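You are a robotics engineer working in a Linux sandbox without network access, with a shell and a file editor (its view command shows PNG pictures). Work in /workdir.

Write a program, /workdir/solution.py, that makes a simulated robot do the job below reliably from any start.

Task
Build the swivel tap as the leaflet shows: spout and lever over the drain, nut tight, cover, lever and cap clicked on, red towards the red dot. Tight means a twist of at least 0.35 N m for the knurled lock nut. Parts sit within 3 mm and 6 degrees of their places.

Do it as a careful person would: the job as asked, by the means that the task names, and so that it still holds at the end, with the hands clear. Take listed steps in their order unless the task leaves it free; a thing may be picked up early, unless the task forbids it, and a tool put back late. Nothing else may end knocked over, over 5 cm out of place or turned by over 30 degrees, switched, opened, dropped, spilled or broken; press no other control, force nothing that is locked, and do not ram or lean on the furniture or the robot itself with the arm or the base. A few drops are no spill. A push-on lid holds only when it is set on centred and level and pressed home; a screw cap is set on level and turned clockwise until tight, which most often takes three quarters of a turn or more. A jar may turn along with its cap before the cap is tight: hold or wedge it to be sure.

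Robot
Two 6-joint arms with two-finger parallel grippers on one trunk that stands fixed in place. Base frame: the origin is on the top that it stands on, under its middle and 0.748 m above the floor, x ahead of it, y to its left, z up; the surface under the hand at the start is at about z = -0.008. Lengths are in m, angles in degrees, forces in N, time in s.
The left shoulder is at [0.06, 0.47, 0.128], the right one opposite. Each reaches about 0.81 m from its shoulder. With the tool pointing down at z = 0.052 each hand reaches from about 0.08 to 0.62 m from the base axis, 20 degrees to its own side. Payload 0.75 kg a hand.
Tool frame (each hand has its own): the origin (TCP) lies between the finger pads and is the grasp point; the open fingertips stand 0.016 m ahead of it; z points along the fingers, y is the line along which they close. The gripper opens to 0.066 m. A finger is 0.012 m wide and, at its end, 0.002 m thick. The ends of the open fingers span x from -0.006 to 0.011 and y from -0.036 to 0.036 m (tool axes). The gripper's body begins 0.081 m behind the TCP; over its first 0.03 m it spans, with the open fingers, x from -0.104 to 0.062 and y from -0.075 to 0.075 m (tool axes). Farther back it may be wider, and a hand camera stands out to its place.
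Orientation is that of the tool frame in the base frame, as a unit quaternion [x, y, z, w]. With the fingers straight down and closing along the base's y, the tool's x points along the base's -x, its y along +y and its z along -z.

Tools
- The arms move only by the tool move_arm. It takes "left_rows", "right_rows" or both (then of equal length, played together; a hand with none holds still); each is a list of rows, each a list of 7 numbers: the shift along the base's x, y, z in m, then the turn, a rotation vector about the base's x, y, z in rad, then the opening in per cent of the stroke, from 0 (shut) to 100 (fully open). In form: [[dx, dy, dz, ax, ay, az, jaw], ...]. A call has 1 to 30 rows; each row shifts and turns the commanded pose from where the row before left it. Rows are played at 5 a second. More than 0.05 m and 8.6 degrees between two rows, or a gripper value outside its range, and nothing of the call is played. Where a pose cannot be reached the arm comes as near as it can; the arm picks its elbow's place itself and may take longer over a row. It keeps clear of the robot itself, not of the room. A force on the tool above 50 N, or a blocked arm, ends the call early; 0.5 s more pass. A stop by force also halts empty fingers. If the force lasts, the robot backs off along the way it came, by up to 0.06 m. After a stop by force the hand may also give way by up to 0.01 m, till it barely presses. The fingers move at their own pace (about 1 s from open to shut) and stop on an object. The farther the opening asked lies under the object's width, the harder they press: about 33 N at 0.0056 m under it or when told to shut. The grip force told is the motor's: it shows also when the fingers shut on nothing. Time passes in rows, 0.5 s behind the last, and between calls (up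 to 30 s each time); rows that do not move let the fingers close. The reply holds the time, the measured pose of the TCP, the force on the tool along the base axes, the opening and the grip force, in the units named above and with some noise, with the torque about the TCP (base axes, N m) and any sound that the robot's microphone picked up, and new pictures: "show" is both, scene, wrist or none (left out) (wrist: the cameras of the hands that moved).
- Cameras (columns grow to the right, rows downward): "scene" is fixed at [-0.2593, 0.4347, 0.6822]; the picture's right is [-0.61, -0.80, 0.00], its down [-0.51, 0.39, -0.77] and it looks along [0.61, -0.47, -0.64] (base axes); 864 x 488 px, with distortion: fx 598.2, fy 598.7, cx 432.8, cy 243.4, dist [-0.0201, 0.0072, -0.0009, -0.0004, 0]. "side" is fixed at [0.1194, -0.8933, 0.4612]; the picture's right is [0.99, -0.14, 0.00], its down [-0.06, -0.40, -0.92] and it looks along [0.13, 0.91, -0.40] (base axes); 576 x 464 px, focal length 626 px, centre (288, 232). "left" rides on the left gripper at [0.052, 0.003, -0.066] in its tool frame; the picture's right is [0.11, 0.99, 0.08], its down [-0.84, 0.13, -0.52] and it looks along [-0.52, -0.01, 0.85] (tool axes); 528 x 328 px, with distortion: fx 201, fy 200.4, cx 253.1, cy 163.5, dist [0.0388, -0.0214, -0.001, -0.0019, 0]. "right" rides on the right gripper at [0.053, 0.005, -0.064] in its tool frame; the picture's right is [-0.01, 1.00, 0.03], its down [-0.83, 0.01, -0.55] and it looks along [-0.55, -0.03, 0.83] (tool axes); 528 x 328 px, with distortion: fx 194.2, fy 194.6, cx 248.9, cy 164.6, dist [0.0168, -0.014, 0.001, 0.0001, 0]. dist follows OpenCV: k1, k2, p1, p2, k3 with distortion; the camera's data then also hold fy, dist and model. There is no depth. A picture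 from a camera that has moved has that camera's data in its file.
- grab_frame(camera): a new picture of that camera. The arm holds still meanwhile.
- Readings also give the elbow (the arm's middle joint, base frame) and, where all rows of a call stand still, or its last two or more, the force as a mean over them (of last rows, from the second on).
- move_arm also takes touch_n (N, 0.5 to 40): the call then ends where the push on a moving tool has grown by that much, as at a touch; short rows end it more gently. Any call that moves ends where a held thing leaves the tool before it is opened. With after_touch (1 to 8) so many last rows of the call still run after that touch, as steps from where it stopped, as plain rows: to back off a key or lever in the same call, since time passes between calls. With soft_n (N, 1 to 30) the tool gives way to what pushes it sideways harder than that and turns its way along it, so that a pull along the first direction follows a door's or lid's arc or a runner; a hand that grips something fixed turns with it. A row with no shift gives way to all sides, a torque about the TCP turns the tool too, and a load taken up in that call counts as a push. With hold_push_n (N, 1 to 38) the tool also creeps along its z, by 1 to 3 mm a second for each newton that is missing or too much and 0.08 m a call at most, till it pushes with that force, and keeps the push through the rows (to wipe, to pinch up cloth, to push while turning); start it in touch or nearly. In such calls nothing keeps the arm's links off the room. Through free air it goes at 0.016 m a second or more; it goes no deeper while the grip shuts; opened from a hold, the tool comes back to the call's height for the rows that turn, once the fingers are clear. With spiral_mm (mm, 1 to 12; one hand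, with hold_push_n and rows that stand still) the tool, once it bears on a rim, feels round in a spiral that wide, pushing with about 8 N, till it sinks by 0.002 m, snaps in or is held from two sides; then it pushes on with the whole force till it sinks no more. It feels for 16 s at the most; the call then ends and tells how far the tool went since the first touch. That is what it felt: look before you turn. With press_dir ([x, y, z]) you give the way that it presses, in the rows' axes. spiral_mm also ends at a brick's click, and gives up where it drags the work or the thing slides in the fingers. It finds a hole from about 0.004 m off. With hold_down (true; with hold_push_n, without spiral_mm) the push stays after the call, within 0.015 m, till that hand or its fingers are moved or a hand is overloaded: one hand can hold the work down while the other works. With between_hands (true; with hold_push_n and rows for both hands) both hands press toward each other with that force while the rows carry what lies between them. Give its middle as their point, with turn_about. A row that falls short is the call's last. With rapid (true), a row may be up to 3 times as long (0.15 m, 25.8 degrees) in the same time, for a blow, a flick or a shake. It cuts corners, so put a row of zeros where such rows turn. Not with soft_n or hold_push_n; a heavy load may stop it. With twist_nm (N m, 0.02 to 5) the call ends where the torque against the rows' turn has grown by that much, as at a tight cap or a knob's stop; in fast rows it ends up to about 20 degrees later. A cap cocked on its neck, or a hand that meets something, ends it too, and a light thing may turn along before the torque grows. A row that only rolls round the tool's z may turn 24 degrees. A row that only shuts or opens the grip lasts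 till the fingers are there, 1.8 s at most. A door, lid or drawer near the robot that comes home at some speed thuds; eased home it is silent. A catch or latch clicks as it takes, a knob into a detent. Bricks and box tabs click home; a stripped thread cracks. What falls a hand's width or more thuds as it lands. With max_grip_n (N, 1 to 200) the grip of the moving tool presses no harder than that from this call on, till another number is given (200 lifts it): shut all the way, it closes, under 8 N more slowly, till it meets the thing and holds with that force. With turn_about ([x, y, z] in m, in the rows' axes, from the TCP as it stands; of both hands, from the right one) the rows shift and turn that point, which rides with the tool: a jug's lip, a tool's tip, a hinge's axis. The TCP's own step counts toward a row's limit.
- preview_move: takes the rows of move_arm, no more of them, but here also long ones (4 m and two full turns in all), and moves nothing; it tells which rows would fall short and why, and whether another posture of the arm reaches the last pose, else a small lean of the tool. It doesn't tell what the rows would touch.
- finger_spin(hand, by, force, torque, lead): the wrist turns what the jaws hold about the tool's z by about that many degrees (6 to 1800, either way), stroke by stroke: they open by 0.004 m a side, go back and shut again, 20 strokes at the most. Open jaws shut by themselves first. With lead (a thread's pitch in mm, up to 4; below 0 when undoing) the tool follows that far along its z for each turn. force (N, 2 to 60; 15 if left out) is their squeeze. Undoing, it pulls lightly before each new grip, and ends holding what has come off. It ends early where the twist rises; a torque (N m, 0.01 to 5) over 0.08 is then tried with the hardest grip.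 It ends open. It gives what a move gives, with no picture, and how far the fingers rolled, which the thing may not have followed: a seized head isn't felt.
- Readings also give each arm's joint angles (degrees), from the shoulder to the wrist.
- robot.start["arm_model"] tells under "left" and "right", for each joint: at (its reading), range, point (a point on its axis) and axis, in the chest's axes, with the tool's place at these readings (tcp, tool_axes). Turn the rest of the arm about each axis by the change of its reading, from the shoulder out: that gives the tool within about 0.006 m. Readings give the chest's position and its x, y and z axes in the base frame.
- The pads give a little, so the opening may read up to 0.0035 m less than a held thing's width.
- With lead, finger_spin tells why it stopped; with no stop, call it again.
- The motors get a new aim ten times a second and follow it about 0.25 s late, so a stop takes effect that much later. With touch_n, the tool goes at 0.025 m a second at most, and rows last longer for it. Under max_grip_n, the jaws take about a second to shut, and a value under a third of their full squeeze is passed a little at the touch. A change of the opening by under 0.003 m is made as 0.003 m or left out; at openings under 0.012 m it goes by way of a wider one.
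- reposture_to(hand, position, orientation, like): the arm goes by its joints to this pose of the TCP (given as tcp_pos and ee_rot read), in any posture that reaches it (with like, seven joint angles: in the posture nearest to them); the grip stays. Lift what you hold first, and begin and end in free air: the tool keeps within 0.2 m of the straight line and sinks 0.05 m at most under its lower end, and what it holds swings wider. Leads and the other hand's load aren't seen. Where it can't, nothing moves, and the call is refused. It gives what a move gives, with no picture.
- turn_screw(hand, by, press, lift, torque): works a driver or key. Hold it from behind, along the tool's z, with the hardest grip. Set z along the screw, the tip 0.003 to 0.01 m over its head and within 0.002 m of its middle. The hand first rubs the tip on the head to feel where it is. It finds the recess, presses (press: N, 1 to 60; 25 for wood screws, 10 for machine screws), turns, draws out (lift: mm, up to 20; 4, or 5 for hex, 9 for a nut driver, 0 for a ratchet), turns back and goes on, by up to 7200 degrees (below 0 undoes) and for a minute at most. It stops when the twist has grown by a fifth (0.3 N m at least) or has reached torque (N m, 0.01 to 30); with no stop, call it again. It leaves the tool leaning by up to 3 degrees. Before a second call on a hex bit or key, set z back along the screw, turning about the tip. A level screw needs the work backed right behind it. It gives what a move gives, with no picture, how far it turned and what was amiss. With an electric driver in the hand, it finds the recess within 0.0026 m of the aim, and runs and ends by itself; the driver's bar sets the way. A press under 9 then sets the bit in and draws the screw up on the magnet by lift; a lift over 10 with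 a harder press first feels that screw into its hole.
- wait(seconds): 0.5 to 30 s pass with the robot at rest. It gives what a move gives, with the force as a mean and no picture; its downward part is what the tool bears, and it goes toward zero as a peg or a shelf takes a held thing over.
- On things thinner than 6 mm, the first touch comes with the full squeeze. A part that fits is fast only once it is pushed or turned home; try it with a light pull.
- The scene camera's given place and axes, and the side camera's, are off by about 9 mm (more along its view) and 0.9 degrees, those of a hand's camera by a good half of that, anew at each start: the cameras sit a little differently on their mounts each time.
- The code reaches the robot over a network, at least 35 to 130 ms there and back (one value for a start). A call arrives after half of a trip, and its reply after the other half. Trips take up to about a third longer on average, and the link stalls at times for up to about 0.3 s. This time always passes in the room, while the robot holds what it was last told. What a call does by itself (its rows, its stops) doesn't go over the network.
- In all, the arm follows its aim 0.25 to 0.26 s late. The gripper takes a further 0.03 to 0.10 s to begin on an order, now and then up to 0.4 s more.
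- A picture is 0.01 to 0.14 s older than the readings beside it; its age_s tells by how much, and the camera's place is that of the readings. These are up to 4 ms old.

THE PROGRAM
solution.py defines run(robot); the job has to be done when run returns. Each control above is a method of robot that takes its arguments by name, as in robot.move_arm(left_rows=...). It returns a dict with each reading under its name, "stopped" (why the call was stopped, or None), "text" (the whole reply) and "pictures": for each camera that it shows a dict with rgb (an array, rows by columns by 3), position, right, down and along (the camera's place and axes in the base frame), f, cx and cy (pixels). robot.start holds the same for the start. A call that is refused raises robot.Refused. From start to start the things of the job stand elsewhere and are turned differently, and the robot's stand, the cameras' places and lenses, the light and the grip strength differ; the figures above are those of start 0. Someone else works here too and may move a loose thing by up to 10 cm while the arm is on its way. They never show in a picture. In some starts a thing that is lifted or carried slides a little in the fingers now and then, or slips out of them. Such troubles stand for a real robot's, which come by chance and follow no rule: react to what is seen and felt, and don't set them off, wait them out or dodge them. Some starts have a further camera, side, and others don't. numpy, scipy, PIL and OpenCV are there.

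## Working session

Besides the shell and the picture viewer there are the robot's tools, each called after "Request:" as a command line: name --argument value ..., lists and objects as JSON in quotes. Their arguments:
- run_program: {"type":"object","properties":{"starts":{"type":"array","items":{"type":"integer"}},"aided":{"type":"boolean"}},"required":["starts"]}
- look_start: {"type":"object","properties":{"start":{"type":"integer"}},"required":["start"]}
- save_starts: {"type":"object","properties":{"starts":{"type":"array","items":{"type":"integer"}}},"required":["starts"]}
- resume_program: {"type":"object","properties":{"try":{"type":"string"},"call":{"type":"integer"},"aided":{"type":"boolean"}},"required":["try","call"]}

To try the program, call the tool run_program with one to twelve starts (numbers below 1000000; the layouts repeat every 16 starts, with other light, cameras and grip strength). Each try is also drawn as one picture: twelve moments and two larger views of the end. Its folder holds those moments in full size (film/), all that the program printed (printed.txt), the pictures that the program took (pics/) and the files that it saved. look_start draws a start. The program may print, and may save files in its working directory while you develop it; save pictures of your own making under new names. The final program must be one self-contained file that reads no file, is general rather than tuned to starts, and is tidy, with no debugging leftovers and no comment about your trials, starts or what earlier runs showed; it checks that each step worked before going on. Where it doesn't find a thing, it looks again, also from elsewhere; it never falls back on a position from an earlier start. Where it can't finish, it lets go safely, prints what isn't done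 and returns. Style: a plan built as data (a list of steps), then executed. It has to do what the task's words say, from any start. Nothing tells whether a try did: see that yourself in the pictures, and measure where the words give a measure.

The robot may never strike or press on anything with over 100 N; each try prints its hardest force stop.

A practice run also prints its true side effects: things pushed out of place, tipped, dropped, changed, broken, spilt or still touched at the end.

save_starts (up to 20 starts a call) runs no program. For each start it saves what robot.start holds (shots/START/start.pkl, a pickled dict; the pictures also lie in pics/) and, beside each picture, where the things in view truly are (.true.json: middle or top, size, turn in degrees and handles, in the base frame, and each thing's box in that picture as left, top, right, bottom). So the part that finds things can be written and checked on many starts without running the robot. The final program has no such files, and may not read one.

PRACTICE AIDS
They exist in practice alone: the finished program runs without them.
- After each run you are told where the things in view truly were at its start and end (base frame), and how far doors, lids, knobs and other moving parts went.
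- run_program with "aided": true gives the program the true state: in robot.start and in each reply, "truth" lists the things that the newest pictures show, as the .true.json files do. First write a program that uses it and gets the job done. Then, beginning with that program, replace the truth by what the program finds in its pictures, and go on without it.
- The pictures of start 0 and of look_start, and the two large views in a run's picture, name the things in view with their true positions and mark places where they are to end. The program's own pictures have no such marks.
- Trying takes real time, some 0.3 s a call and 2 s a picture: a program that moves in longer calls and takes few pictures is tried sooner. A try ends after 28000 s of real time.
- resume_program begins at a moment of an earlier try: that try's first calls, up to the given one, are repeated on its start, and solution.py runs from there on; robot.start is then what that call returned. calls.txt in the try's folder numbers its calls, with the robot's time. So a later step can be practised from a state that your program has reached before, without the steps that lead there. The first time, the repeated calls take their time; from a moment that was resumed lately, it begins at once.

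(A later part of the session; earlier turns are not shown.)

View /workdir/pics/sc0.png

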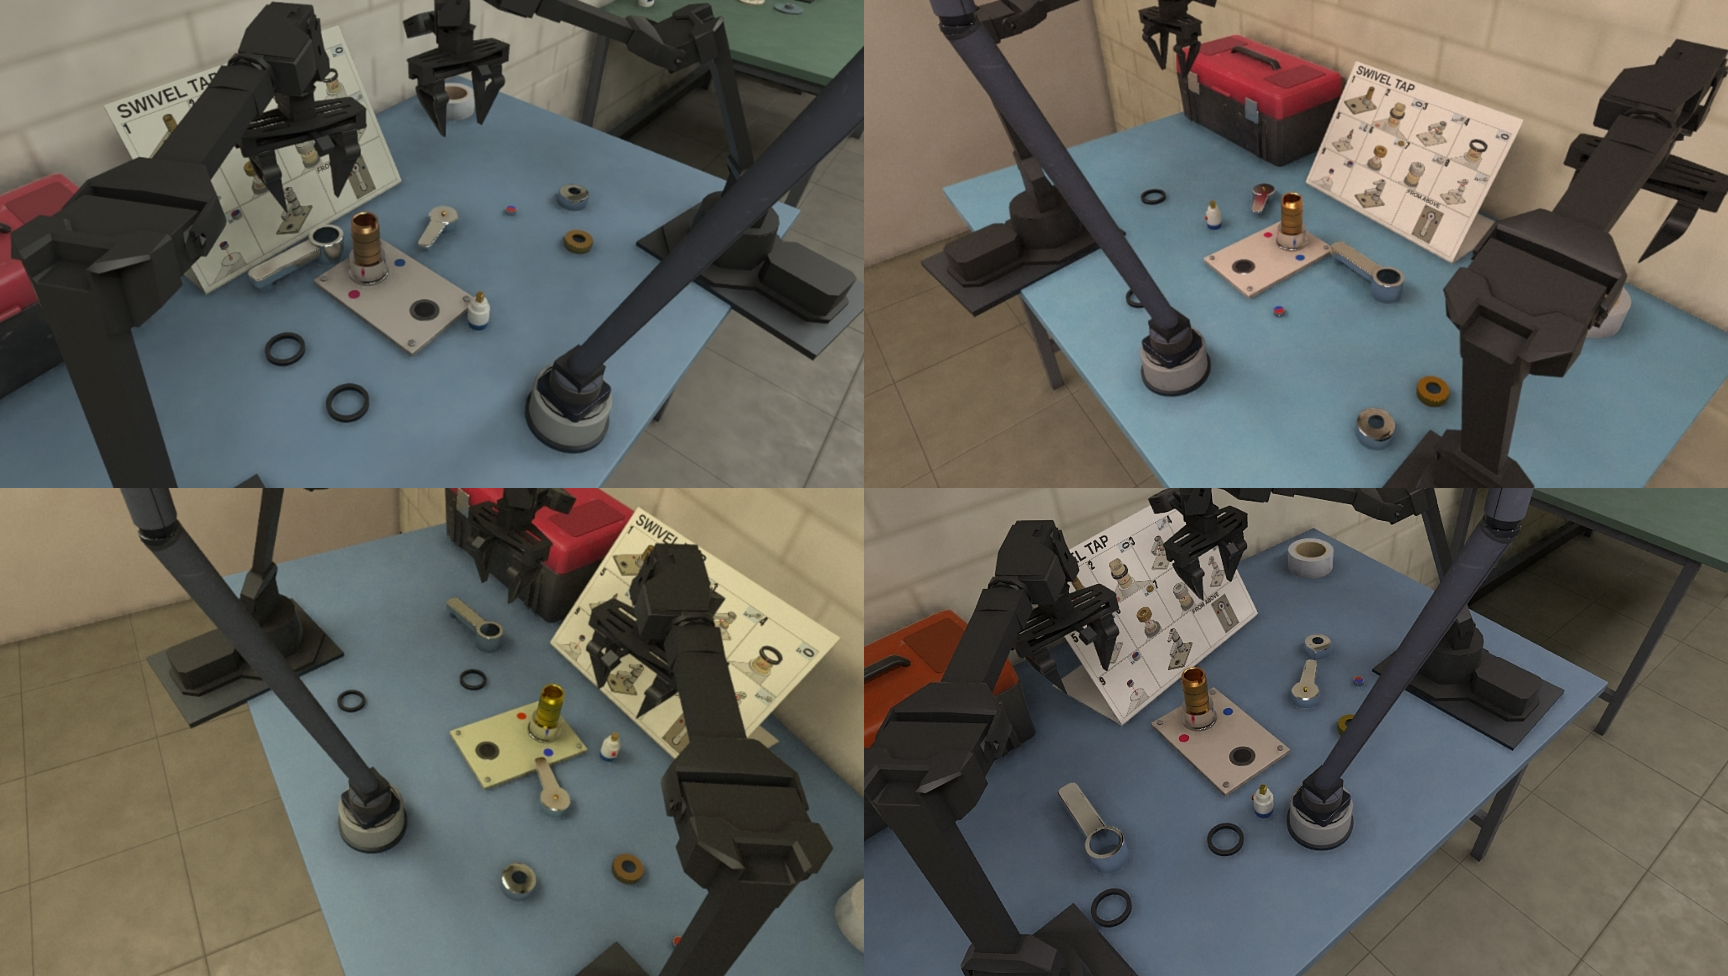

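View /workdir/pics/sc1.png

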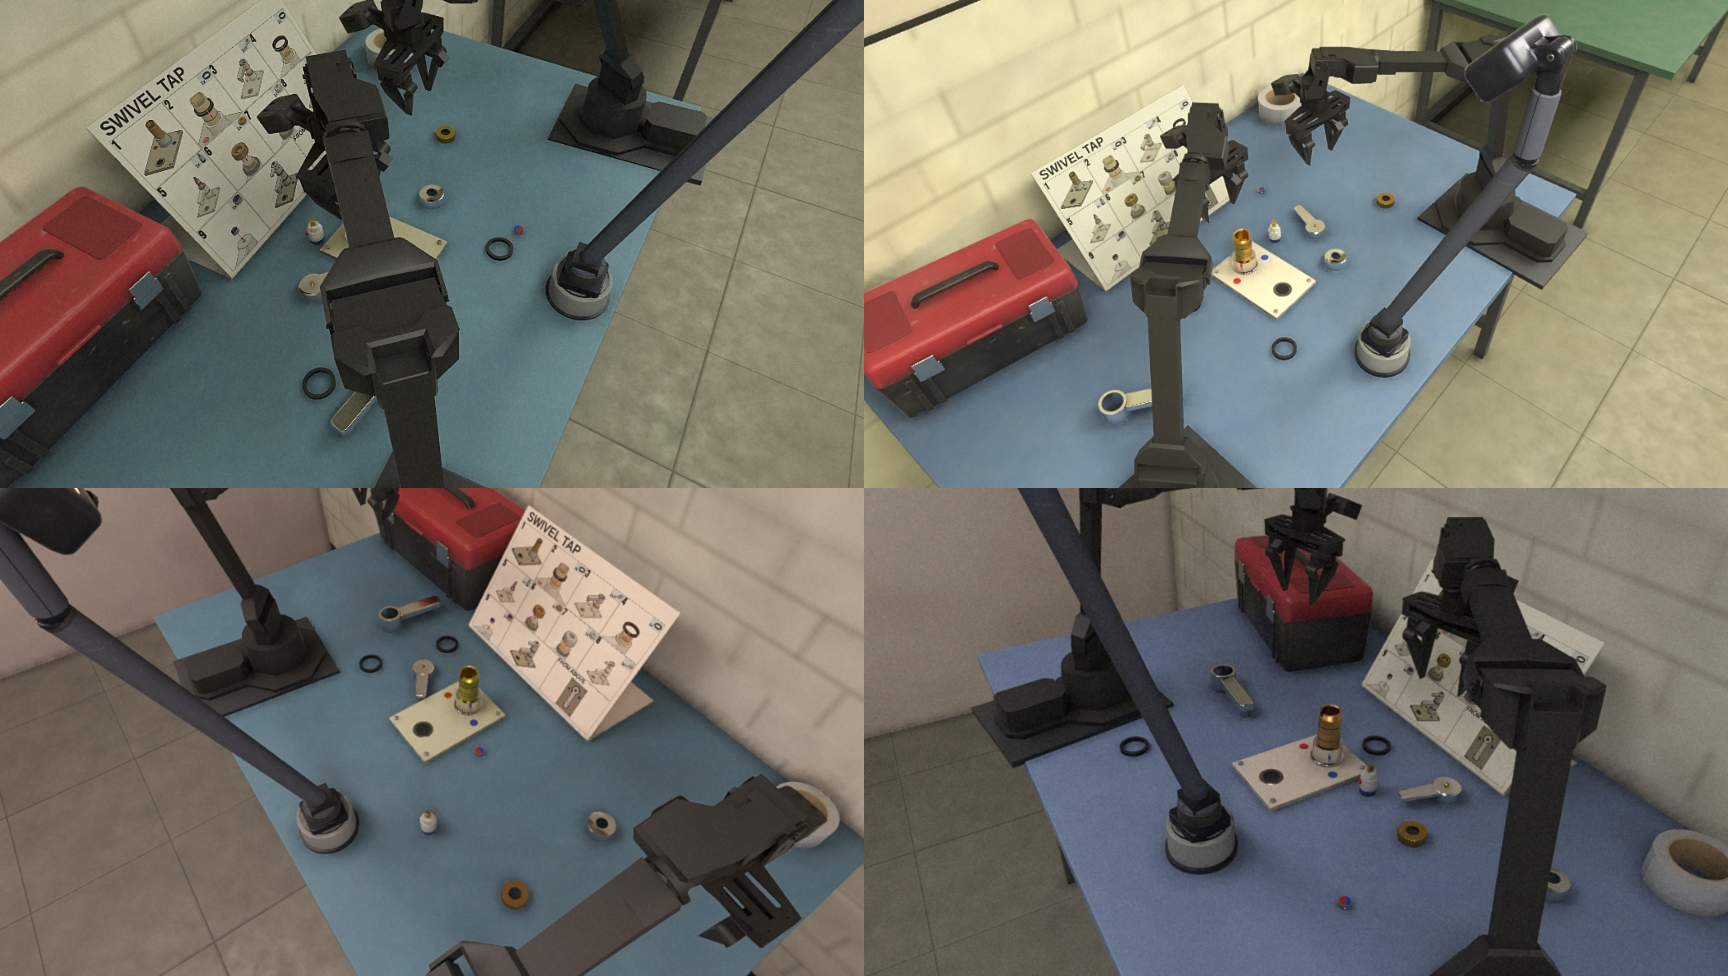

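View /workdir/pics/sc2.png

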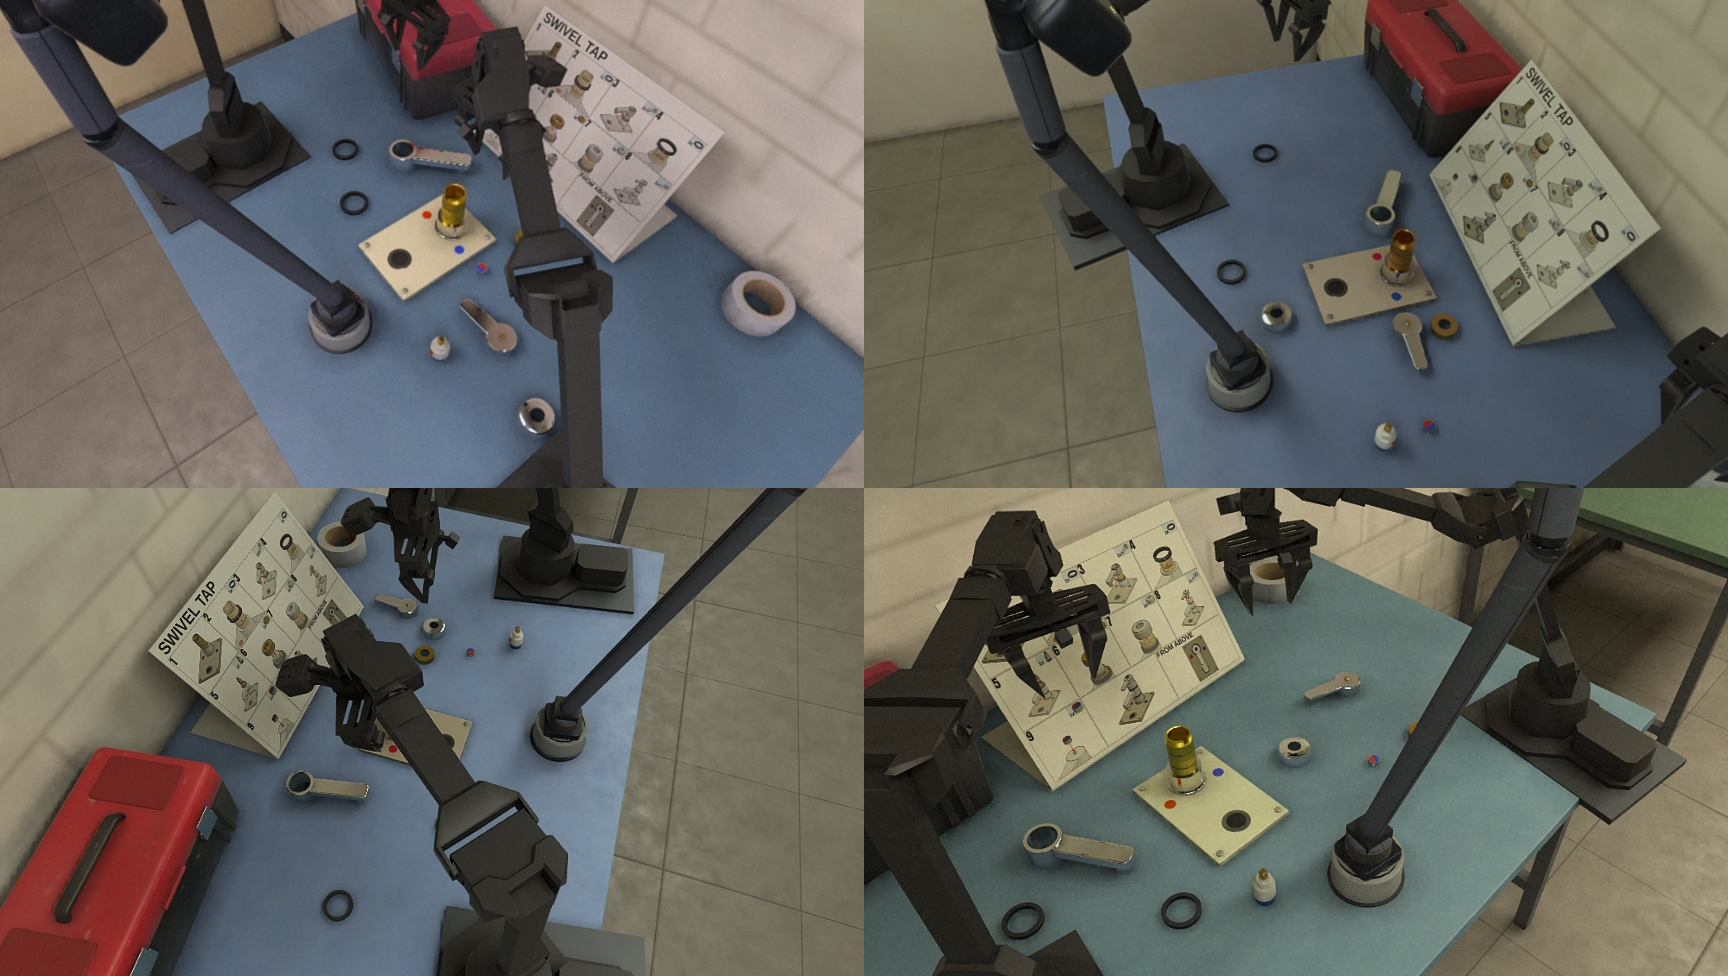

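View /workdir/pics/sc3.png

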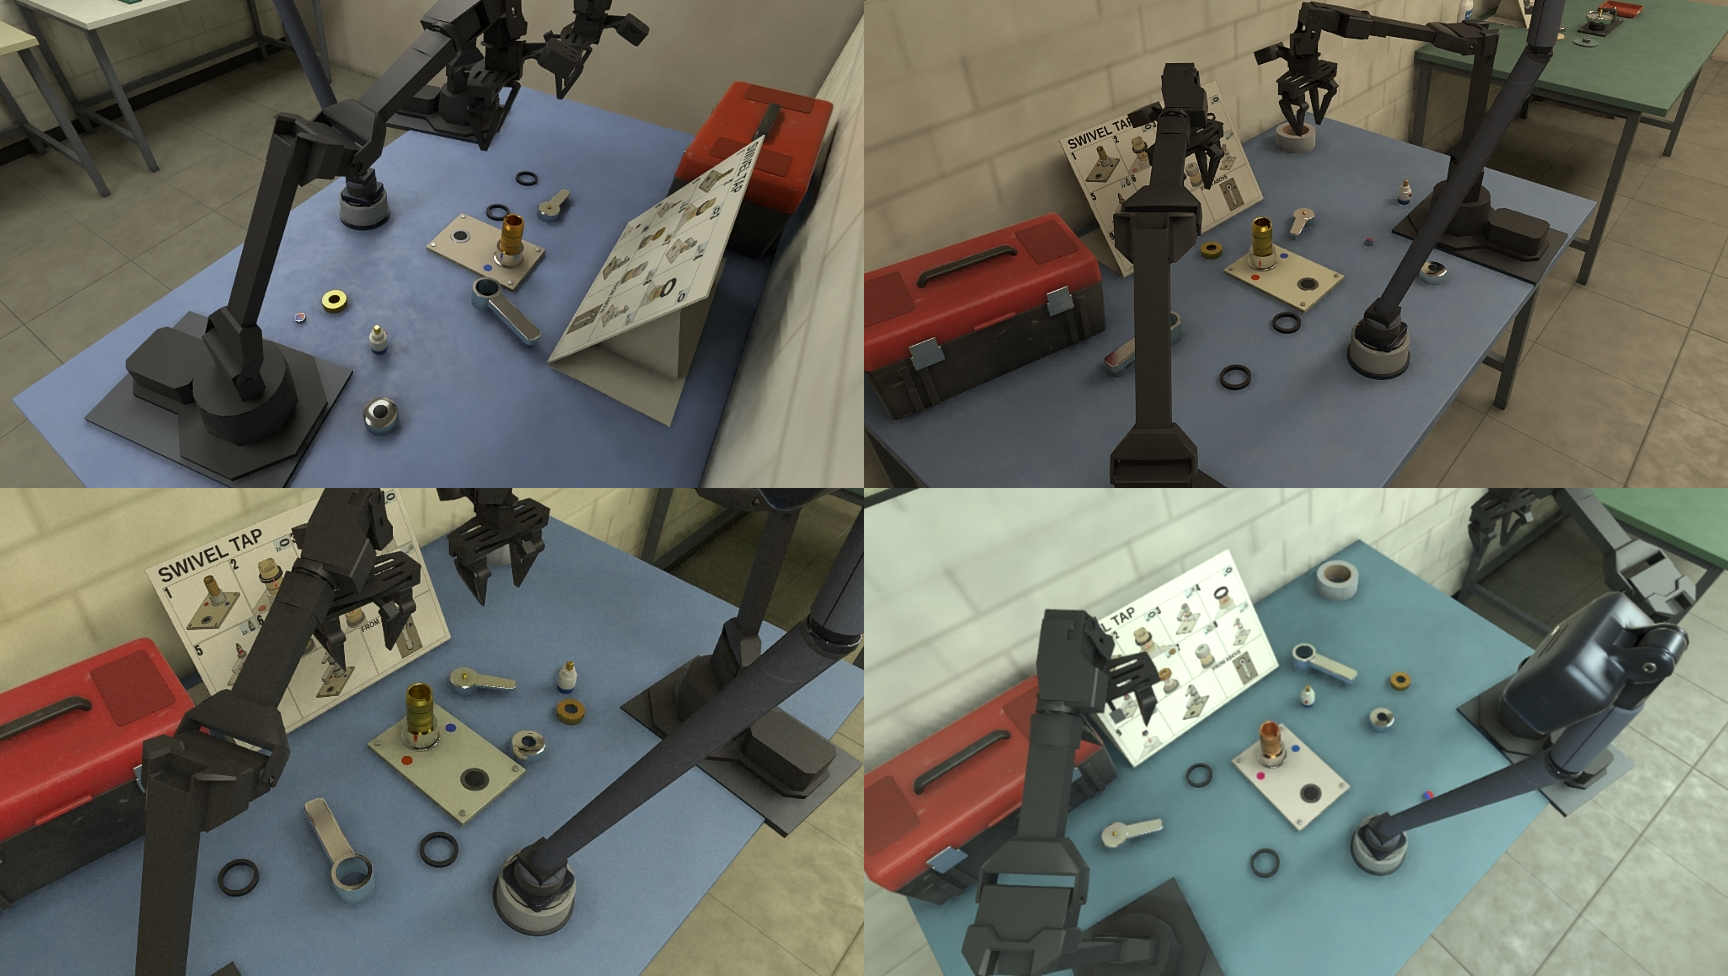

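```bash
cd /workdir; python3 -c "
import json,pickle
for i in range(16):
    d={}
    for c in ['scene','left','right','side']:
        for t in json.load(open(f'shots/{i}/pics/000_{c}.true.json'))['things']:
            d[(t['name'],tuple(t['centre']))]=t
    s=pickle.load(open(f'shots/{i}/start.pkl','rb'))
    print(i, list(s['pictures']), s['left_tcp_pos'],s['right_tcp_pos'], s['left_ee_rot'],s['right_ee_rot'])
    print('   ',' '.join(f\"{t['name'].split()[-1][:4]}({t['centre'][0]:.2f},{t['centre'][1]:.2f})\" for k,t in sorted(d.items())), [ (t['size'][1],t['foot_top_z'][0]) for t in d.values() if 'spout' in t['name']], {t['tilt'] for t in d.values() if 'tilt' in t})
"
cat > solution.py <<'EOF'
import numpy as np, pickle
from scipy.spatial.transform import Rotation as Rot
def run(robot):
    st={'r':robot.start}
    cmd={h:[np.array(robot.start[h+'_tcp_pos']),Rot.from_quat(robot.start[h+'_ee_rot'])] for h in ('left','right')}
    DOWN=Rot.from_quat([0,1,0,0])
    def go(h,p,R,jaw=100,**k):
        p=np.array(p,float)
        dp=p-cmd[h][0]; dr=(R*cmd[h][1].inv()).as_rotvec()
        n=int(max(1,np.ceil(np.linalg.norm(dp)/0.03),np.ceil(np.linalg.norm(dr)/0.13)))
        r=robot.move_arm(**{h+'_rows':[[*(dp/n),*(dr/n),jaw]]*n},**k)
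        cmd[h]=[p,R]
        print(h,'cmd',p,'err',np.round((np.array(r[h+'_tcp_pos'])-p)*1000,1),np.round(np.degrees((Rot.from_quat(r[h+'_ee_rot'])*R.inv()).as_rotvec()),2),r[h+'_wrist_force'],r['stopped'],r['time_s'])
        st['r']=r
        return r
    print(robot.start.get('truth'))
    r=go('right',[0.25,-0.25,0.25],DOWN); print(r['text'])
    P=Rot.from_euler('y',-45,degrees=True)*DOWN
    for y in (0.21,0.09,-0.02):
        for x,z in ((0.57,0.29),(0.52,0.21),(0.48,0.17)):
            go('left',[x-(y-0.09)*0.16,y,z],Rot.from_euler('z',9,degrees=True)*P)
            r=robot.grab_frame(camera='left')
    print(r.keys()); print(r['text'])
    go('left',[0.35,0.1,0.25],DOWN)
    go('left',[0.3,0.3,0.25],DOWN)
    robot.grab_frame(camera='scene')
    robot.grab_frame(camera='side')
EOF
```

```text
0 ['scene', 'right', 'left', 'side'] [0.3102, 0.1705, 0.255] [0.342, -0.0822, 0.2532] [0.002, 1.0, 0.008, -0.007] [-0.005, 1.0, -0.01, -0.007]
    spou(0.47,0.14) cove(0.33,-0.37) cap(0.37,-0.25) nut(0.23,-0.28) leaf(0.64,0.09) ring(0.19,0.22) ring(0.33,0.24) cart(0.20,-0.02) leve(0.40,-0.10) [(0.174, -0.008)] {0}
1 ['scene', 'right', 'left', 'side'] [0.3712, 0.4024, 0.2912] [0.3002, -0.4695, 0.3239] [-0.001, 1.0, 0.004, -0.01] [0.002, 1.0, 0.0, -0.008]
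    spou(0.39,-0.09) cove(0.11,-0.30) tape(0.57,-0.43) cap(0.20,-0.04) nut(0.23,-0.33) tool(0.71,0.51) lid(0.71,0.51) ring(0.07,0.18) ring(0.29,0.43) cart(0.31,0.25) leve(0.44,0.23) [(0.169, -0.007)] {0}
2 ['scene', 'right', 'left', 'side'] [0.3336, 0.1139, 0.2471] [0.3084, -0.1708, 0.2483] [0.004, 1.0, 0.009, -0.008] [-0.004, 1.0, -0.008, -0.007]
    spou(0.42,0.27) cove(0.12,-0.22) cap(0.24,-0.41) nut(0.27,-0.29) leaf(0.60,-0.07) ring(0.11,0.25) ring(0.33,0.16) cart(0.41,-0.13) leve(0.27,-0.12) [(0.157, -0.009)] {0}
3 ['scene', 'right', 'left', 'side'] [0.3033, 0.1832, 0.2573] [0.3363, -0.1039, 0.2563] [0.002, 1.0, 0.008, -0.007] [-0.005, 1.0, -0.008, -0.007]
    spou(0.26,0.27) cove(0.30,-0.34) cap(0.17,-0.31) nut(0.10,-0.20) leaf(0.55,-0.11) lid(0.62,0.42) ring(0.09,0.13) ring(0.12,0.33) cart(0.09,0.05) leve(0.23,-0.23) [(0.175, -0.007)] {0}
4 ['scene', 'right', 'left', 'side'] [0.317, 0.1557, 0.2516] [0.3406, -0.0876, 0.2503] [0.003, 1.0, 0.009, -0.008] [-0.004, 1.0, -0.01, -0.008]
    spou(0.23,0.31) cove(0.32,-0.10) cap(0.14,-0.09) nut(0.38,-0.28) leaf(0.66,-0.01) ring(0.16,-0.03) ring(0.32,0.33) cart(0.48,0.08) leve(0.40,0.16) [(0.151, -0.003)] {0}
5 ['scene', 'right', 'left', 'side'] [0.3416, 0.0895, 0.2459] [0.3125, -0.1636, 0.2469] [0.004, 1.0, 0.009, -0.007] [-0.002, 1.0, -0.009, -0.007]
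    spou(0.26,0.39) cove(0.23,-0.13) cap(0.52,-0.19) nut(0.26,-0.36) leaf(0.64,0.07) ring(0.15,0.12) ring(0.38,0.17) cart(0.38,-0.09) leve(0.35,-0.18) [(0.152, -0.008)] {0}
6 ['scene', 'right', 'left', 'side'] [0.2909, 0.3579, 0.3702] [0.3002, -0.4705, 0.3239] [0.001, 1.0, 0.003, -0.009] [0.003, 1.0, 0.0, -0.009]
    spou(0.40,0.45) cove(0.44,-0.26) cap(0.33,0.01) nut(0.23,-0.28) ring(0.24,0.35) ring(0.43,0.32) cart(0.16,-0.09) leve(0.32,0.24) [(0.163, -0.008)] {0}
7 ['scene', 'right', 'left', 'side'] [0.3133, 0.1646, 0.2812] [0.3232, -0.1401, 0.2487] [0.002, 1.0, 0.008, -0.007] [-0.003, 1.0, -0.01, -0.008]
    spou(0.28,0.32) cove(0.35,-0.37) cap(0.10,-0.21) nut(0.27,-0.18) leaf(0.59,-0.02) lid(0.58,0.48) ring(0.04,0.28) ring(0.40,0.02) cart(0.29,-0.06) leve(0.36,-0.13) [(0.157, -0.008)] {0}
8 ['scene', 'right', 'left', 'side'] [0.3416, 0.2418, 0.2585] [0.286, -0.0297, 0.2566] [0.002, 1.0, 0.007, -0.008] [-0.004, 1.0, -0.01, -0.006]
    spou(0.35,0.19) cove(0.15,-0.33) cap(0.27,-0.07) nut(0.38,-0.08) leaf(0.57,-0.01) tool(0.55,0.47) lid(0.55,0.47) ring(0.17,0.20) ring(0.24,0.33) cart(0.10,-0.15) leve(0.19,-0.16) [(0.169, -0.003)] {0}
9 ['scene', 'right', 'left', 'side'] [0.2785, 0.3134, 0.3598] [0.3, -0.4691, 0.3239] [-0.001, 1.0, 0.006, -0.008] [-0.004, 1.0, 0.0, -0.008]
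    spou(0.43,0.20) cove(0.11,0.07) tape(0.54,-0.48) cap(0.21,-0.22) nut(0.35,-0.09) ring(0.09,0.21) ring(0.31,0.46) cart(0.14,-0.21) leve(0.28,-0.09) [(0.161, -0.005)] {0}
10 ['scene', 'right', 'left', 'side'] [0.3029, 0.1826, 0.2471] [0.2784, -0.0754, 0.2909] [0.003, 1.0, 0.008, -0.007] [-0.003, 1.0, -0.011, -0.004]
    spou(0.42,0.19) cove(0.29,-0.24) cap(0.20,-0.19) nut(0.30,-0.16) leaf(0.59,-0.09) ring(0.19,0.22) ring(0.35,0.39) cart(0.11,-0.23) leve(0.39,-0.30) [(0.151, -0.008)] {0}
11 ['scene', 'right', 'left', 'side'] [0.3438, 0.2388, 0.2578] [0.3404, -0.0894, 0.2556] [0.001, 1.0, 0.006, -0.008] [-0.004, 1.0, -0.01, -0.008]
    spou(0.27,0.31) cove(0.26,-0.06) cap(0.16,-0.16) nut(0.16,-0.27) leaf(0.58,0.09) tool(0.52,0.58) lid(0.52,0.58) ring(0.11,0.24) ring(0.22,0.41) cart(0.06,0.14) leve(0.34,-0.22) [(0.162, -0.002)] {0}
12 ['scene', 'right', 'left', 'side'] [0.3501, 0.2284, 0.2482] [0.2803, -0.0633, 0.2883] [0.002, 1.0, 0.008, -0.009] [-0.005, 1.0, -0.01, -0.006]
    spou(0.36,-0.17) cove(0.24,-0.42) cap(0.03,-0.30) nut(0.07,-0.25) leaf(0.58,-0.05) lid(0.73,0.36) ring(0.27,0.11) ring(0.29,0.26) cart(0.19,-0.30) leve(0.38,0.17) [(0.153, -0.008)] {0}
13 ['scene', 'right', 'left', 'side'] [0.345, 0.075, 0.2482] [0.2928, -0.1991, 0.2906] [0.003, 1.0, 0.01, -0.008] [-0.002, 1.0, -0.008, -0.006]
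    spou(0.34,0.23) cove(0.02,-0.27) cap(0.19,-0.29) nut(0.44,-0.07) leaf(0.60,-0.11) tool(0.58,0.37) lid(0.58,0.37) ring(0.17,0.19) ring(0.18,0.02) cart(0.21,-0.50) leve(0.34,-0.26) [(0.159, -0.008)] {0}
14 ['scene', 'right', 'left', 'side'] [0.2835, 0.0519, 0.2765] [0.3038, -0.1794, 0.2563] [0.004, 1.0, 0.01, -0.005] [-0.003, 1.0, -0.009, -0.008]
    spou(0.22,0.17) cove(0.19,-0.17) cap(0.29,-0.35) nut(0.21,-0.28) leaf(0.57,-0.02) ring(0.14,0.06) ring(0.27,0.30) cart(0.26,-0.32) leve(0.35,-0.21) [(0.166, -0.003)] {0}
15 ['scene', 'right', 'left', 'side'] [0.2727, 0.3187, 0.3495] [0.3, -0.4693, 0.3235] [0.001, 1.0, 0.006, -0.007] [0.0, 1.0, -0.001, -0.01]
    spou(0.43,-0.17) cove(0.23,-0.19) cap(0.03,-0.16) nut(0.30,-0.30) leaf(0.57,0.14) lid(0.49,0.58) ring(0.10,0.20) ring(0.34,0.22) cart(0.37,-0.08) leve(0.29,0.39) [(0.17, -0.008)] {0}
```

Request:
run_program --starts '[0]' --aided true

```text
start 0: the program ran to its end; ended at 18 s after 23 calls; force stops 2, the hardest at 74 N; side effects: none; picture: runs/002_start0/film.png
truly, at the start (base frame, m): slide ring middle [0.326, 0.245, -0.004], turned 76.0 degrees; chrome spout middle [0.47, 0.144, 0.013], turned -174.0 degrees; slide ring middle [0.191, 0.221, -0.004], turned 60.0 degrees; tap cartridge middle [0.197, -0.017, 0.024], turned 19.0 degrees; knurled lock nut middle [0.23, -0.279, 0.0], turned -34.0 degrees; dome cover middle [0.325, -0.37, 0.005], turned 65.0 degrees; tap lever middle [0.403, -0.095, 0.007], turned -150.0 degrees; index cap middle [0.371, -0.249, -0.003], turned -52.0 degrees; leaflet middle [0.64, 0.093, 0.131], turned -81.0 degrees
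truly, at the end (base frame, m): slide ring middle [0.326, 0.245, -0.004], turned 76.0 degrees; chrome spout middle [0.47, 0.144, 0.013], turned -174.0 degrees; slide ring middle [0.191, 0.221, -0.004], turned 60.0 degrees; tap cartridge middle [0.197, -0.017, 0.024], turned 19.0 degrees; knurled lock nut middle [0.23, -0.279, 0.0], turned -34.0 degrees; dome cover middle [0.325, -0.37, 0.005], turned 65.0 degrees; tap lever middle [0.403, -0.095, 0.007], turned -150.0 degrees; index cap middle [0.371, -0.249, -0.003], turned -52.0 degrees; leaflet middle [0.64, 0.093, 0.131], turned -81.0 degrees
truly, parts that move: plumbing toolbox lid turns from 0 (shut) to 105 (open) degrees: -0 at the start, -0 to -0 on the way, -0 at the end
02]}, {'name': 'leaflet', 'centre': [0.64, 0.093, 0.131], 'size': [0.441, 0.202, 0.279], 'yaw': -81.0, 'tilt': 0, 'foot_top_z': [-0.008, 0.271]}]
right cmd [ 0.25 -0.25  0.25] err [1.3 1.3 5.1] [ 0.11 -0.11  0.  ] [3.1, 3.8, 2.9] None 2.0
time_s: 2.0
left_tcp_pos: [0.3102, 0.1709, 0.255]
left_ee_rot: [0.002, 1.0, 0.009, -0.007]
left_wrist_force: [-0.6, 0.9, -0.9]
left_wrist_torque: [0.01, 0.1, 0.05]
left_width: 0.066
left_finger_force: 0.1
left_joint angles: [50.1, 7.2, 0.0, 75.8, 0.0, 98.4, 49.8]
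left_elbow: [0.1219, 0.3961, 0.418]
right_tcp_pos: [0.2513, -0.2487, 0.2551]
right_ee_rot: [0.0, 1.0, 0.001, 0.001]
right_wrist_force: [3.1, 3.8, 2.9]
right_wrist_torque: [-0.08, 0.0, -0.06]
right_width: 0.066
right_finger_force: 0.1
right_joint angles: [49.2, -12.5, 0.0, 98.5, 0.0, 93.9, 49.2]
right_elbow: [0.0551, -0.4749, 0.434]
right joints allow a turn about the tool's z of: [120.0, -220.0]
chest position: [-0.0, -0.0002, 0.1278]
chest axes: [[1.0, 0.0, 0.0], [0.0, 1.0, 0.0], [0.0, 0.0, 1.0]]
left cmd [0.5508 0.21   0.29  ] err [-3.7 -1.5 -7.2] [ 0.37  1.11 -1.11] [-5.7, 5.0, -3.1] None 4.3
left cmd [0.5008 0.21   0.21  ] err [ 2.1  0.9 -9.4] [ 0.55  0.86 -0.3 ] [6.4, -5.6, 1.2] None 5.9
left cmd [0.4608 0.21   0.17  ] err [ 1.9  0.8 -7.1] [ 0.61  0.72 -0.4 ] [6.1, -4.5, 0.0] None 6.9
left cmd [0.57 0.09 0.29] err [ -7.2  13.2 -19.3] [ 0.68  0.62 -0.26] [-4.1, 3.5, -1.5] None 9.0
left cmd [0.52 0.09 0.21] err [ -9.4  10.8 -23.1] [ 0.86  0.74 -0.42] [6.9, -8.0, 0.8] None 10.5
left cmd [0.48 0.09 0.17] err [-11.2  13.  -23.7] [ 1.12  0.76 -0.44] [6.5, -6.9, -0.9] None 11.5
left cmd [ 0.5876 -0.02    0.29  ] err [-61.5  58.8 -69. ] [ 0.51  0.14 -0.96] [-4.1, 4.7, -1.6] None 13.1
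left cmd [ 0.5376 -0.02    0.21  ] err [-57.1  61.7 -78.9] [ 1.12  0.65 -0.44] [6.4, -9.8, -0.3] None 14.6
left cmd [ 0.4976 -0.02    0.17  ] err [-60.   63.7 -79.6] [ 1.42  0.68 -0.57] [6.0, -9.2, -1.4] None 15.6
dict_keys(['stopped', 'text', 'taken', 'truth', 'pictures'])
taken
left cmd [0.35 0.1  0.25] err [  48.3  -30.7 -136.6] [  0.12 -29.81   4.99] [0.2, 1.9, -2.0] stopped in row 4 (left hand): the force on the tool passed its limit at 74 N (the readings are from after the stop); the commanded pose is now the measured one 17.0
left cmd [0.3  0.3  0.25] err [  99.8 -230.  -135.8] [ -3.26 -33.03   5.35] [0.2, 0.9, -3.0] stopped in row 3 (left hand): the force on the tool passed its limit at 62 N (the readings are from after the stop); the commanded pose is now the measured one 18.1
```

```bash
cd /workdir; ls runs/002_start0 runs/002_start0/*/; cat runs/002_start0/calls.txt | cut -c1-250 | head -12
cat > mont.py <<'EOF'
import sys, cv2, numpy as np
def mont(files,out,cols=3,scale=1.0,rot=False):
    ims=[cv2.imread(f) if isinstance(f,str) else f for f in files]
    if rot: ims=[cv2.rotate(i,cv2.ROTATE_180) for i in ims]
    ims=[cv2.resize(i,None,fx=scale,fy=scale,interpolation=cv2.INTER_CUBIC if scale>1 else cv2.INTER_AREA) for i in ims]
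    for f,i in zip(files,ims):
        if isinstance(f,str): cv2.putText(i,f.split('/')[-1][:-4],(3,12),0,0.45,(0,255,255),1)
    h=max(i.shape[0] for i in ims); w=max(i.shape[1] for i in ims)
    rows=(len(ims)+cols-1)//cols
    M=np.zeros((rows*h,cols*w,3),np.uint8)
    for k,i in enumerate(ims): M[k//cols*h:k//cols*h+i.shape[0],k%cols*w:k%cols*w+i.shape[1]]=i
    cv2.imwrite(out,M)
if __name__=='__main__':
    mont(sys.argv[4:],'/workdir/pics/m.png',int(sys.argv[1]),float(sys.argv[2]),sys.argv[3]=='r')
EOF
python3 mont.py 3 1.15 r runs/002_start0/pics/00[1-9]*left.png runs/002_start0/pics/0[1-9]*left.png 2>&1 | tail -1
```

```text
runs/002_start0:
calls.txt
film
film.png
pics
printed.txt
solution.py

runs/002_start0/film/:
00_0s.png
01_0s.png
02_6s.png
03_6s.png
04_12s.png
05_12s.png
06_17s.png
07_17s.png
08_18s.png
09_18s.png
10_18s.png
11_18s.png

runs/002_start0/pics/:
000_left.json
000_left.png
000_right.json
000_right.png
000_scene.json
000_scene.png
000_side.json
000_side.png
003_left.json
003_left.png
006_left.json
006_left.png
008_left.json
008_left.png
010_left.json
010_left.png
012_left.json
012_left.png
015_left.json
015_left.png
017_left.json
017_left.png
019_left.json
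019_left.png
021_left.json
021_left.png
025_scene.json
025_scene.png
026_side.json
026_side.png
1 2.0 s move_arm
2 4.3 s move_arm
3 4.5 s grab_frame
4 5.9 s move_arm
5 5.9 s grab_frame
6 6.9 s move_arm
7 6.9 s grab_frame
8 9.0 s move_arm
9 9.0 s grab_frame
10 10.5 s move_arm
11 10.6 s grab_frame
12 11.5 s move_arm
```

```bash
cd /workdir; python3 mont.py 3 1.2 r runs/002_start0/pics/0{03,06,08,10,12,15}_left.png
```

```text
(no output)
```

View /workdir/pics/m.png

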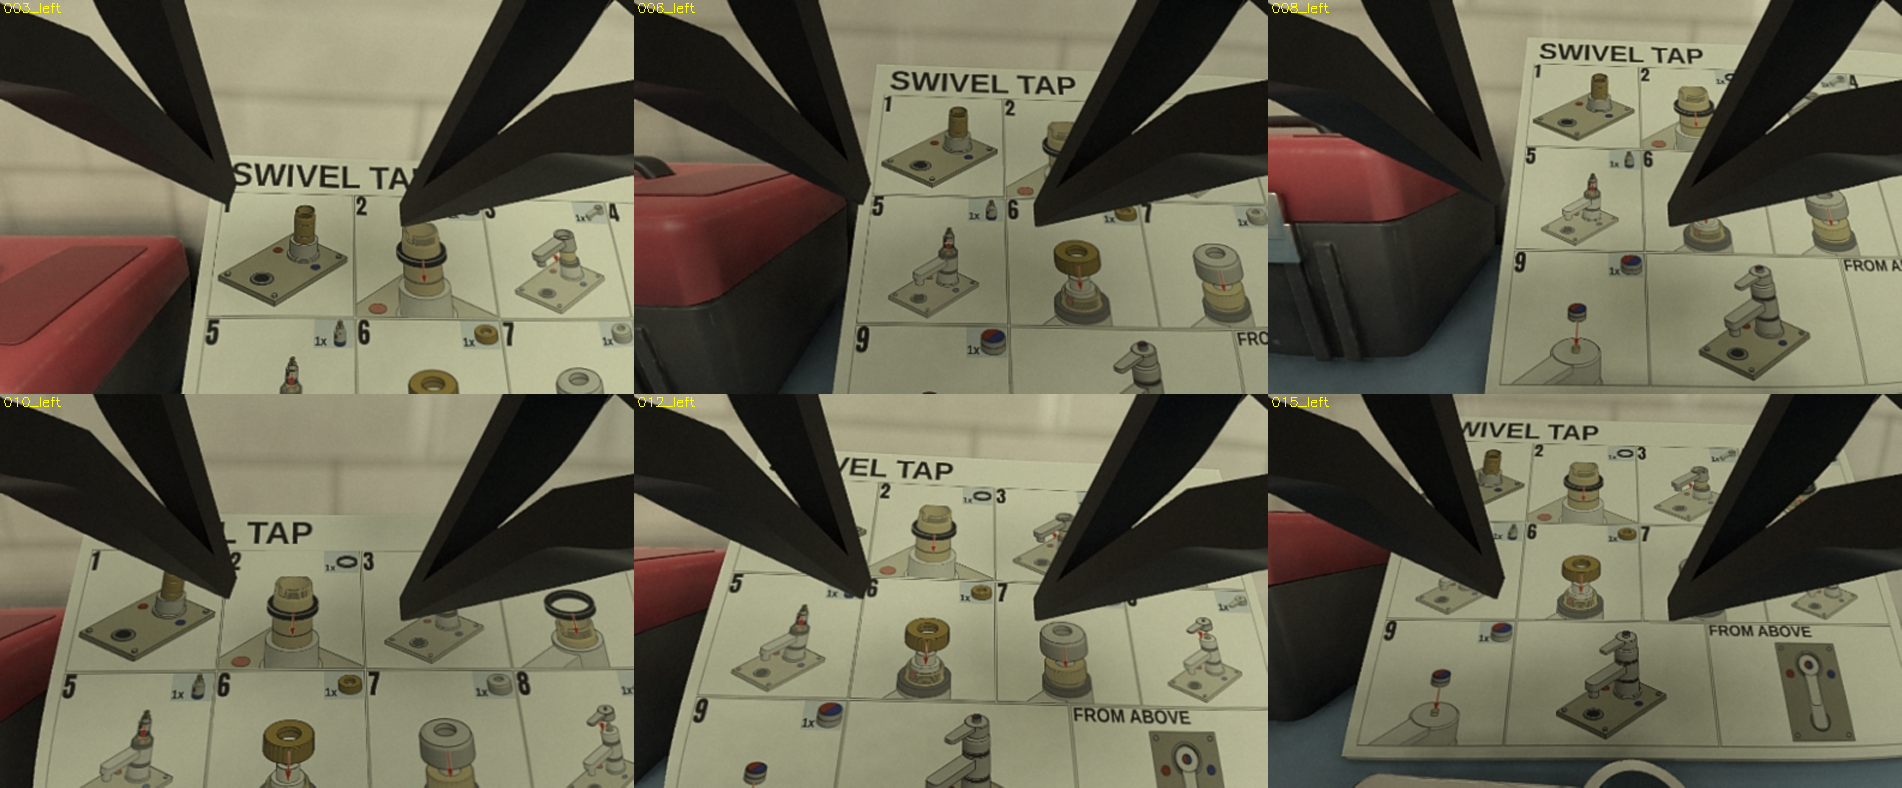

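View /workdir/runs/002_start0/film.png

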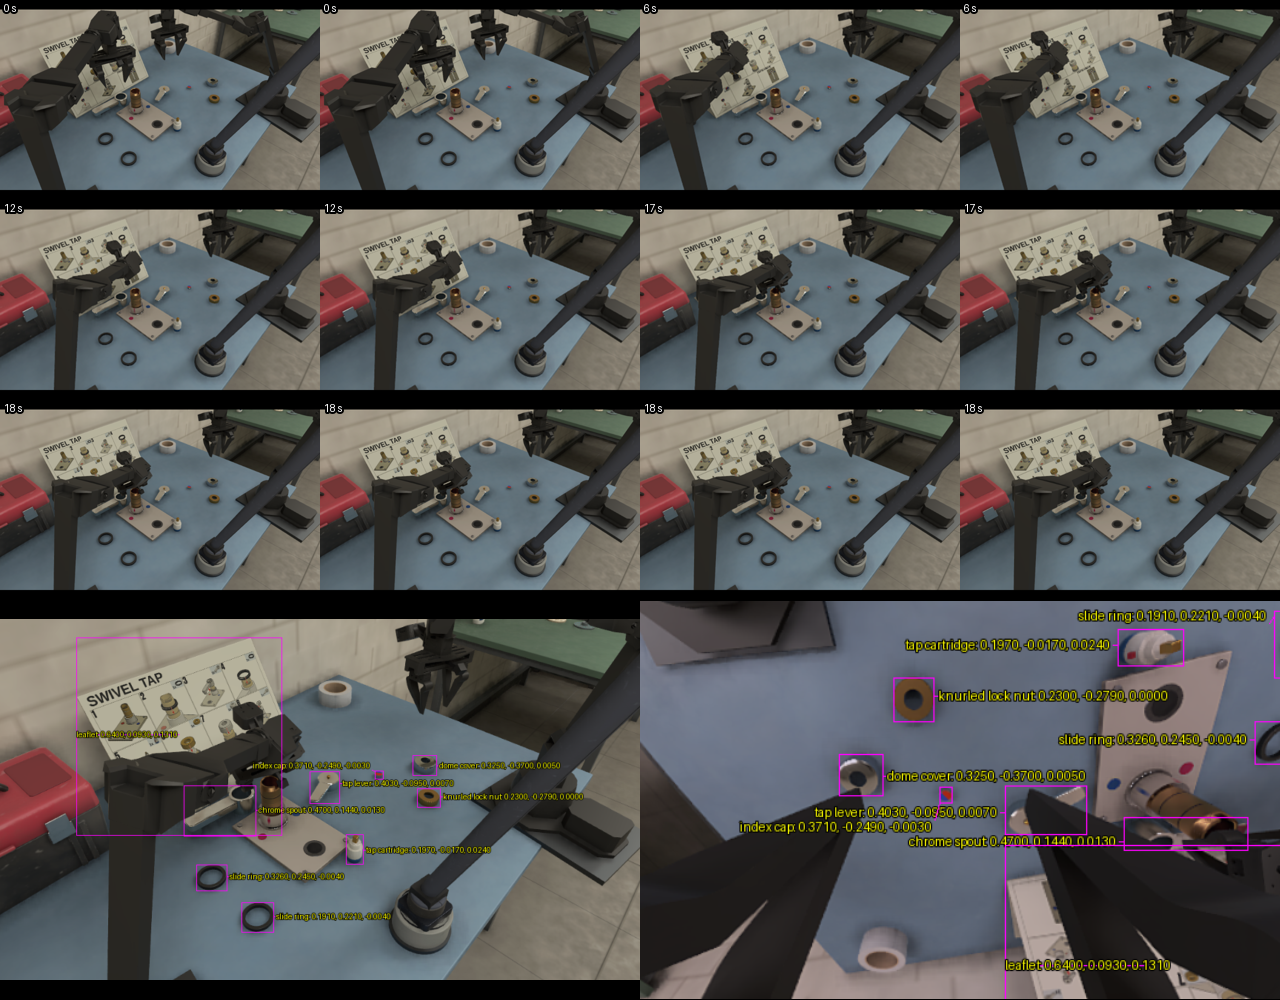

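```bash
cd /workdir; mkdir -p dev; cat > dev/xlib.py <<'EOF'
import numpy as np, pickle, cv2
from scipy.spatial.transform import Rotation as Rot
np.set_printoptions(precision=4,suppress=True,linewidth=200)
DOWN=Rot.from_quat([0,1,0,0])
def ori(yaw=0,pitch=0): return Rot.from_euler('z',yaw,degrees=True)*Rot.from_euler('y',-pitch,degrees=True)*DOWN
class X:
    def __init__(s,robot):
        s.robot=robot; s.r=robot.start; s.jaw={h:100 if s.r[h+'_finger_force']<2 else 0 for h in('left','right')}; s.log=[]; s.n=0
    def pos(s,h): return np.array(s.r[h+'_tcp_pos'])
    def rot(s,h): return Rot.from_quat(s.r[h+'_ee_rot'])
    def extra(s,r):
        return ' | '.join(l for l in r['text'].split('\n') if not l.startswith(('left_','right_','chest','time_s')) and 'joints allow' not in l)
    def rows(s,h,rows,**k):
        r=s.robot.move_arm(**{h+'_rows':[[float(v) for v in x] for x in rows]},**k); s.r=r
        s.log.append(('move',h,rows,k,{a:b for a,b in r.items() if a!='pictures'}))
        e=s.extra(r)
        if e: print('   >>',e)
        return r
    def rel(s,h,dp,dr=(0,0,0),step=0.03,**k):
        dp=np.array(dp,float); dr=np.array(dr,float)
        n=int(max(1,np.ceil(np.linalg.norm(dp)/step),np.ceil(np.linalg.norm(dr)/0.14)))
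        for i in range(0,n,30):
            r=s.rows(h,[[*(dp/n),*(dr/n),s.jaw[h]]]*min(30,n-i),**k)
            if r['stopped']: break
        return r
    def go(s,h,p,R,it=2,**k):
        p=np.array(p,float)
        for i in range(it):
            r=s.rel(h,p-s.pos(h),(R*s.rot(h).inv()).as_rotvec(),**k)
            if r['stopped']: raise RuntimeError(r['stopped'])
        print(h,'go',p,'err',np.round((s.pos(h)-p)*1000,1),np.round(np.degrees((s.rot(h)*R.inv()).as_rotvec()),2),r[h+'_wrist_force'],r['time_s'])
    def pic(s,c,tag=''):
        r=s.robot.grab_frame(camera=c); p=dict(r['pictures'][c]); p['cam']=c; p['tag']=tag; p['read']={a:b for a,b in s.r.items() if a not in('pictures','text')}; p['truth']=r.get('truth')
        s.log.append(('pic',p)); return p
    def save(s): pickle.dump(s.log,open('log.pkl','wb'))
def run(robot):
    x=X(robot)
    try: main(x,robot)
    finally: x.save()
EOF
cat > dev/e1.py <<'EOF'
def main(x,robot):
    T={t['name']:t for t in robot.start['truth']}
    x.go('left',[0.25,0.35,0.25],DOWN)
    for h,names in (('right',['dome cover','knurled lock nut','index cap','tap lever','tap cartridge']),('left',['slide ring','chrome spout'])):
        for n in names:
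            c=np.array(T[n]['centre']); top=T[n]['foot_top_z'][1]
            if 'spout' in n: c[1]-=0.03
            x.go(h,[c[0]+0.02,c[1],0.18],DOWN,it=1)
            x.go(h,[c[0]+0.02,c[1],top+0.035+(0.05 if 'spout' in n else 0)],DOWN)
            x.pic(h,n)
            x.go(h,[c[0]+0.02,c[1],0.18],DOWN,it=1)
        if h=='right':
            for dx in (0.0,0.05):
                x.go(h,[0.385+dx,0.06,0.16],DOWN); x.pic(h,'body')
            x.go(h,[0.385+dx,0.06,0.2],DOWN)
            x.go(h,[0.34,0.0,0.2],ori(55,45)); x.pic(h,'body')
            x.go(h,[0.34,0.0,0.13],ori(55,45)); x.pic(h,'body')
            x.go(h,[0.34,0.0,0.10],ori(55,55)); x.pic(h,'body')
            x.go(h,[0.34,0.0,0.2],ori(55,45))
            x.go(h,[0.19,-0.06,0.2],ori(75,40))
            x.go(h,[0.19,-0.06,0.075],ori(75,40)); x.pic(h,'cart')
            x.go(h,[0.19,-0.06,0.2],ori(75,40))
            x.go(h,[0.25,-0.3,0.25],DOWN)
EOF
cat dev/xlib.py dev/e1.py > solution.py
```

```text
(no output)
```

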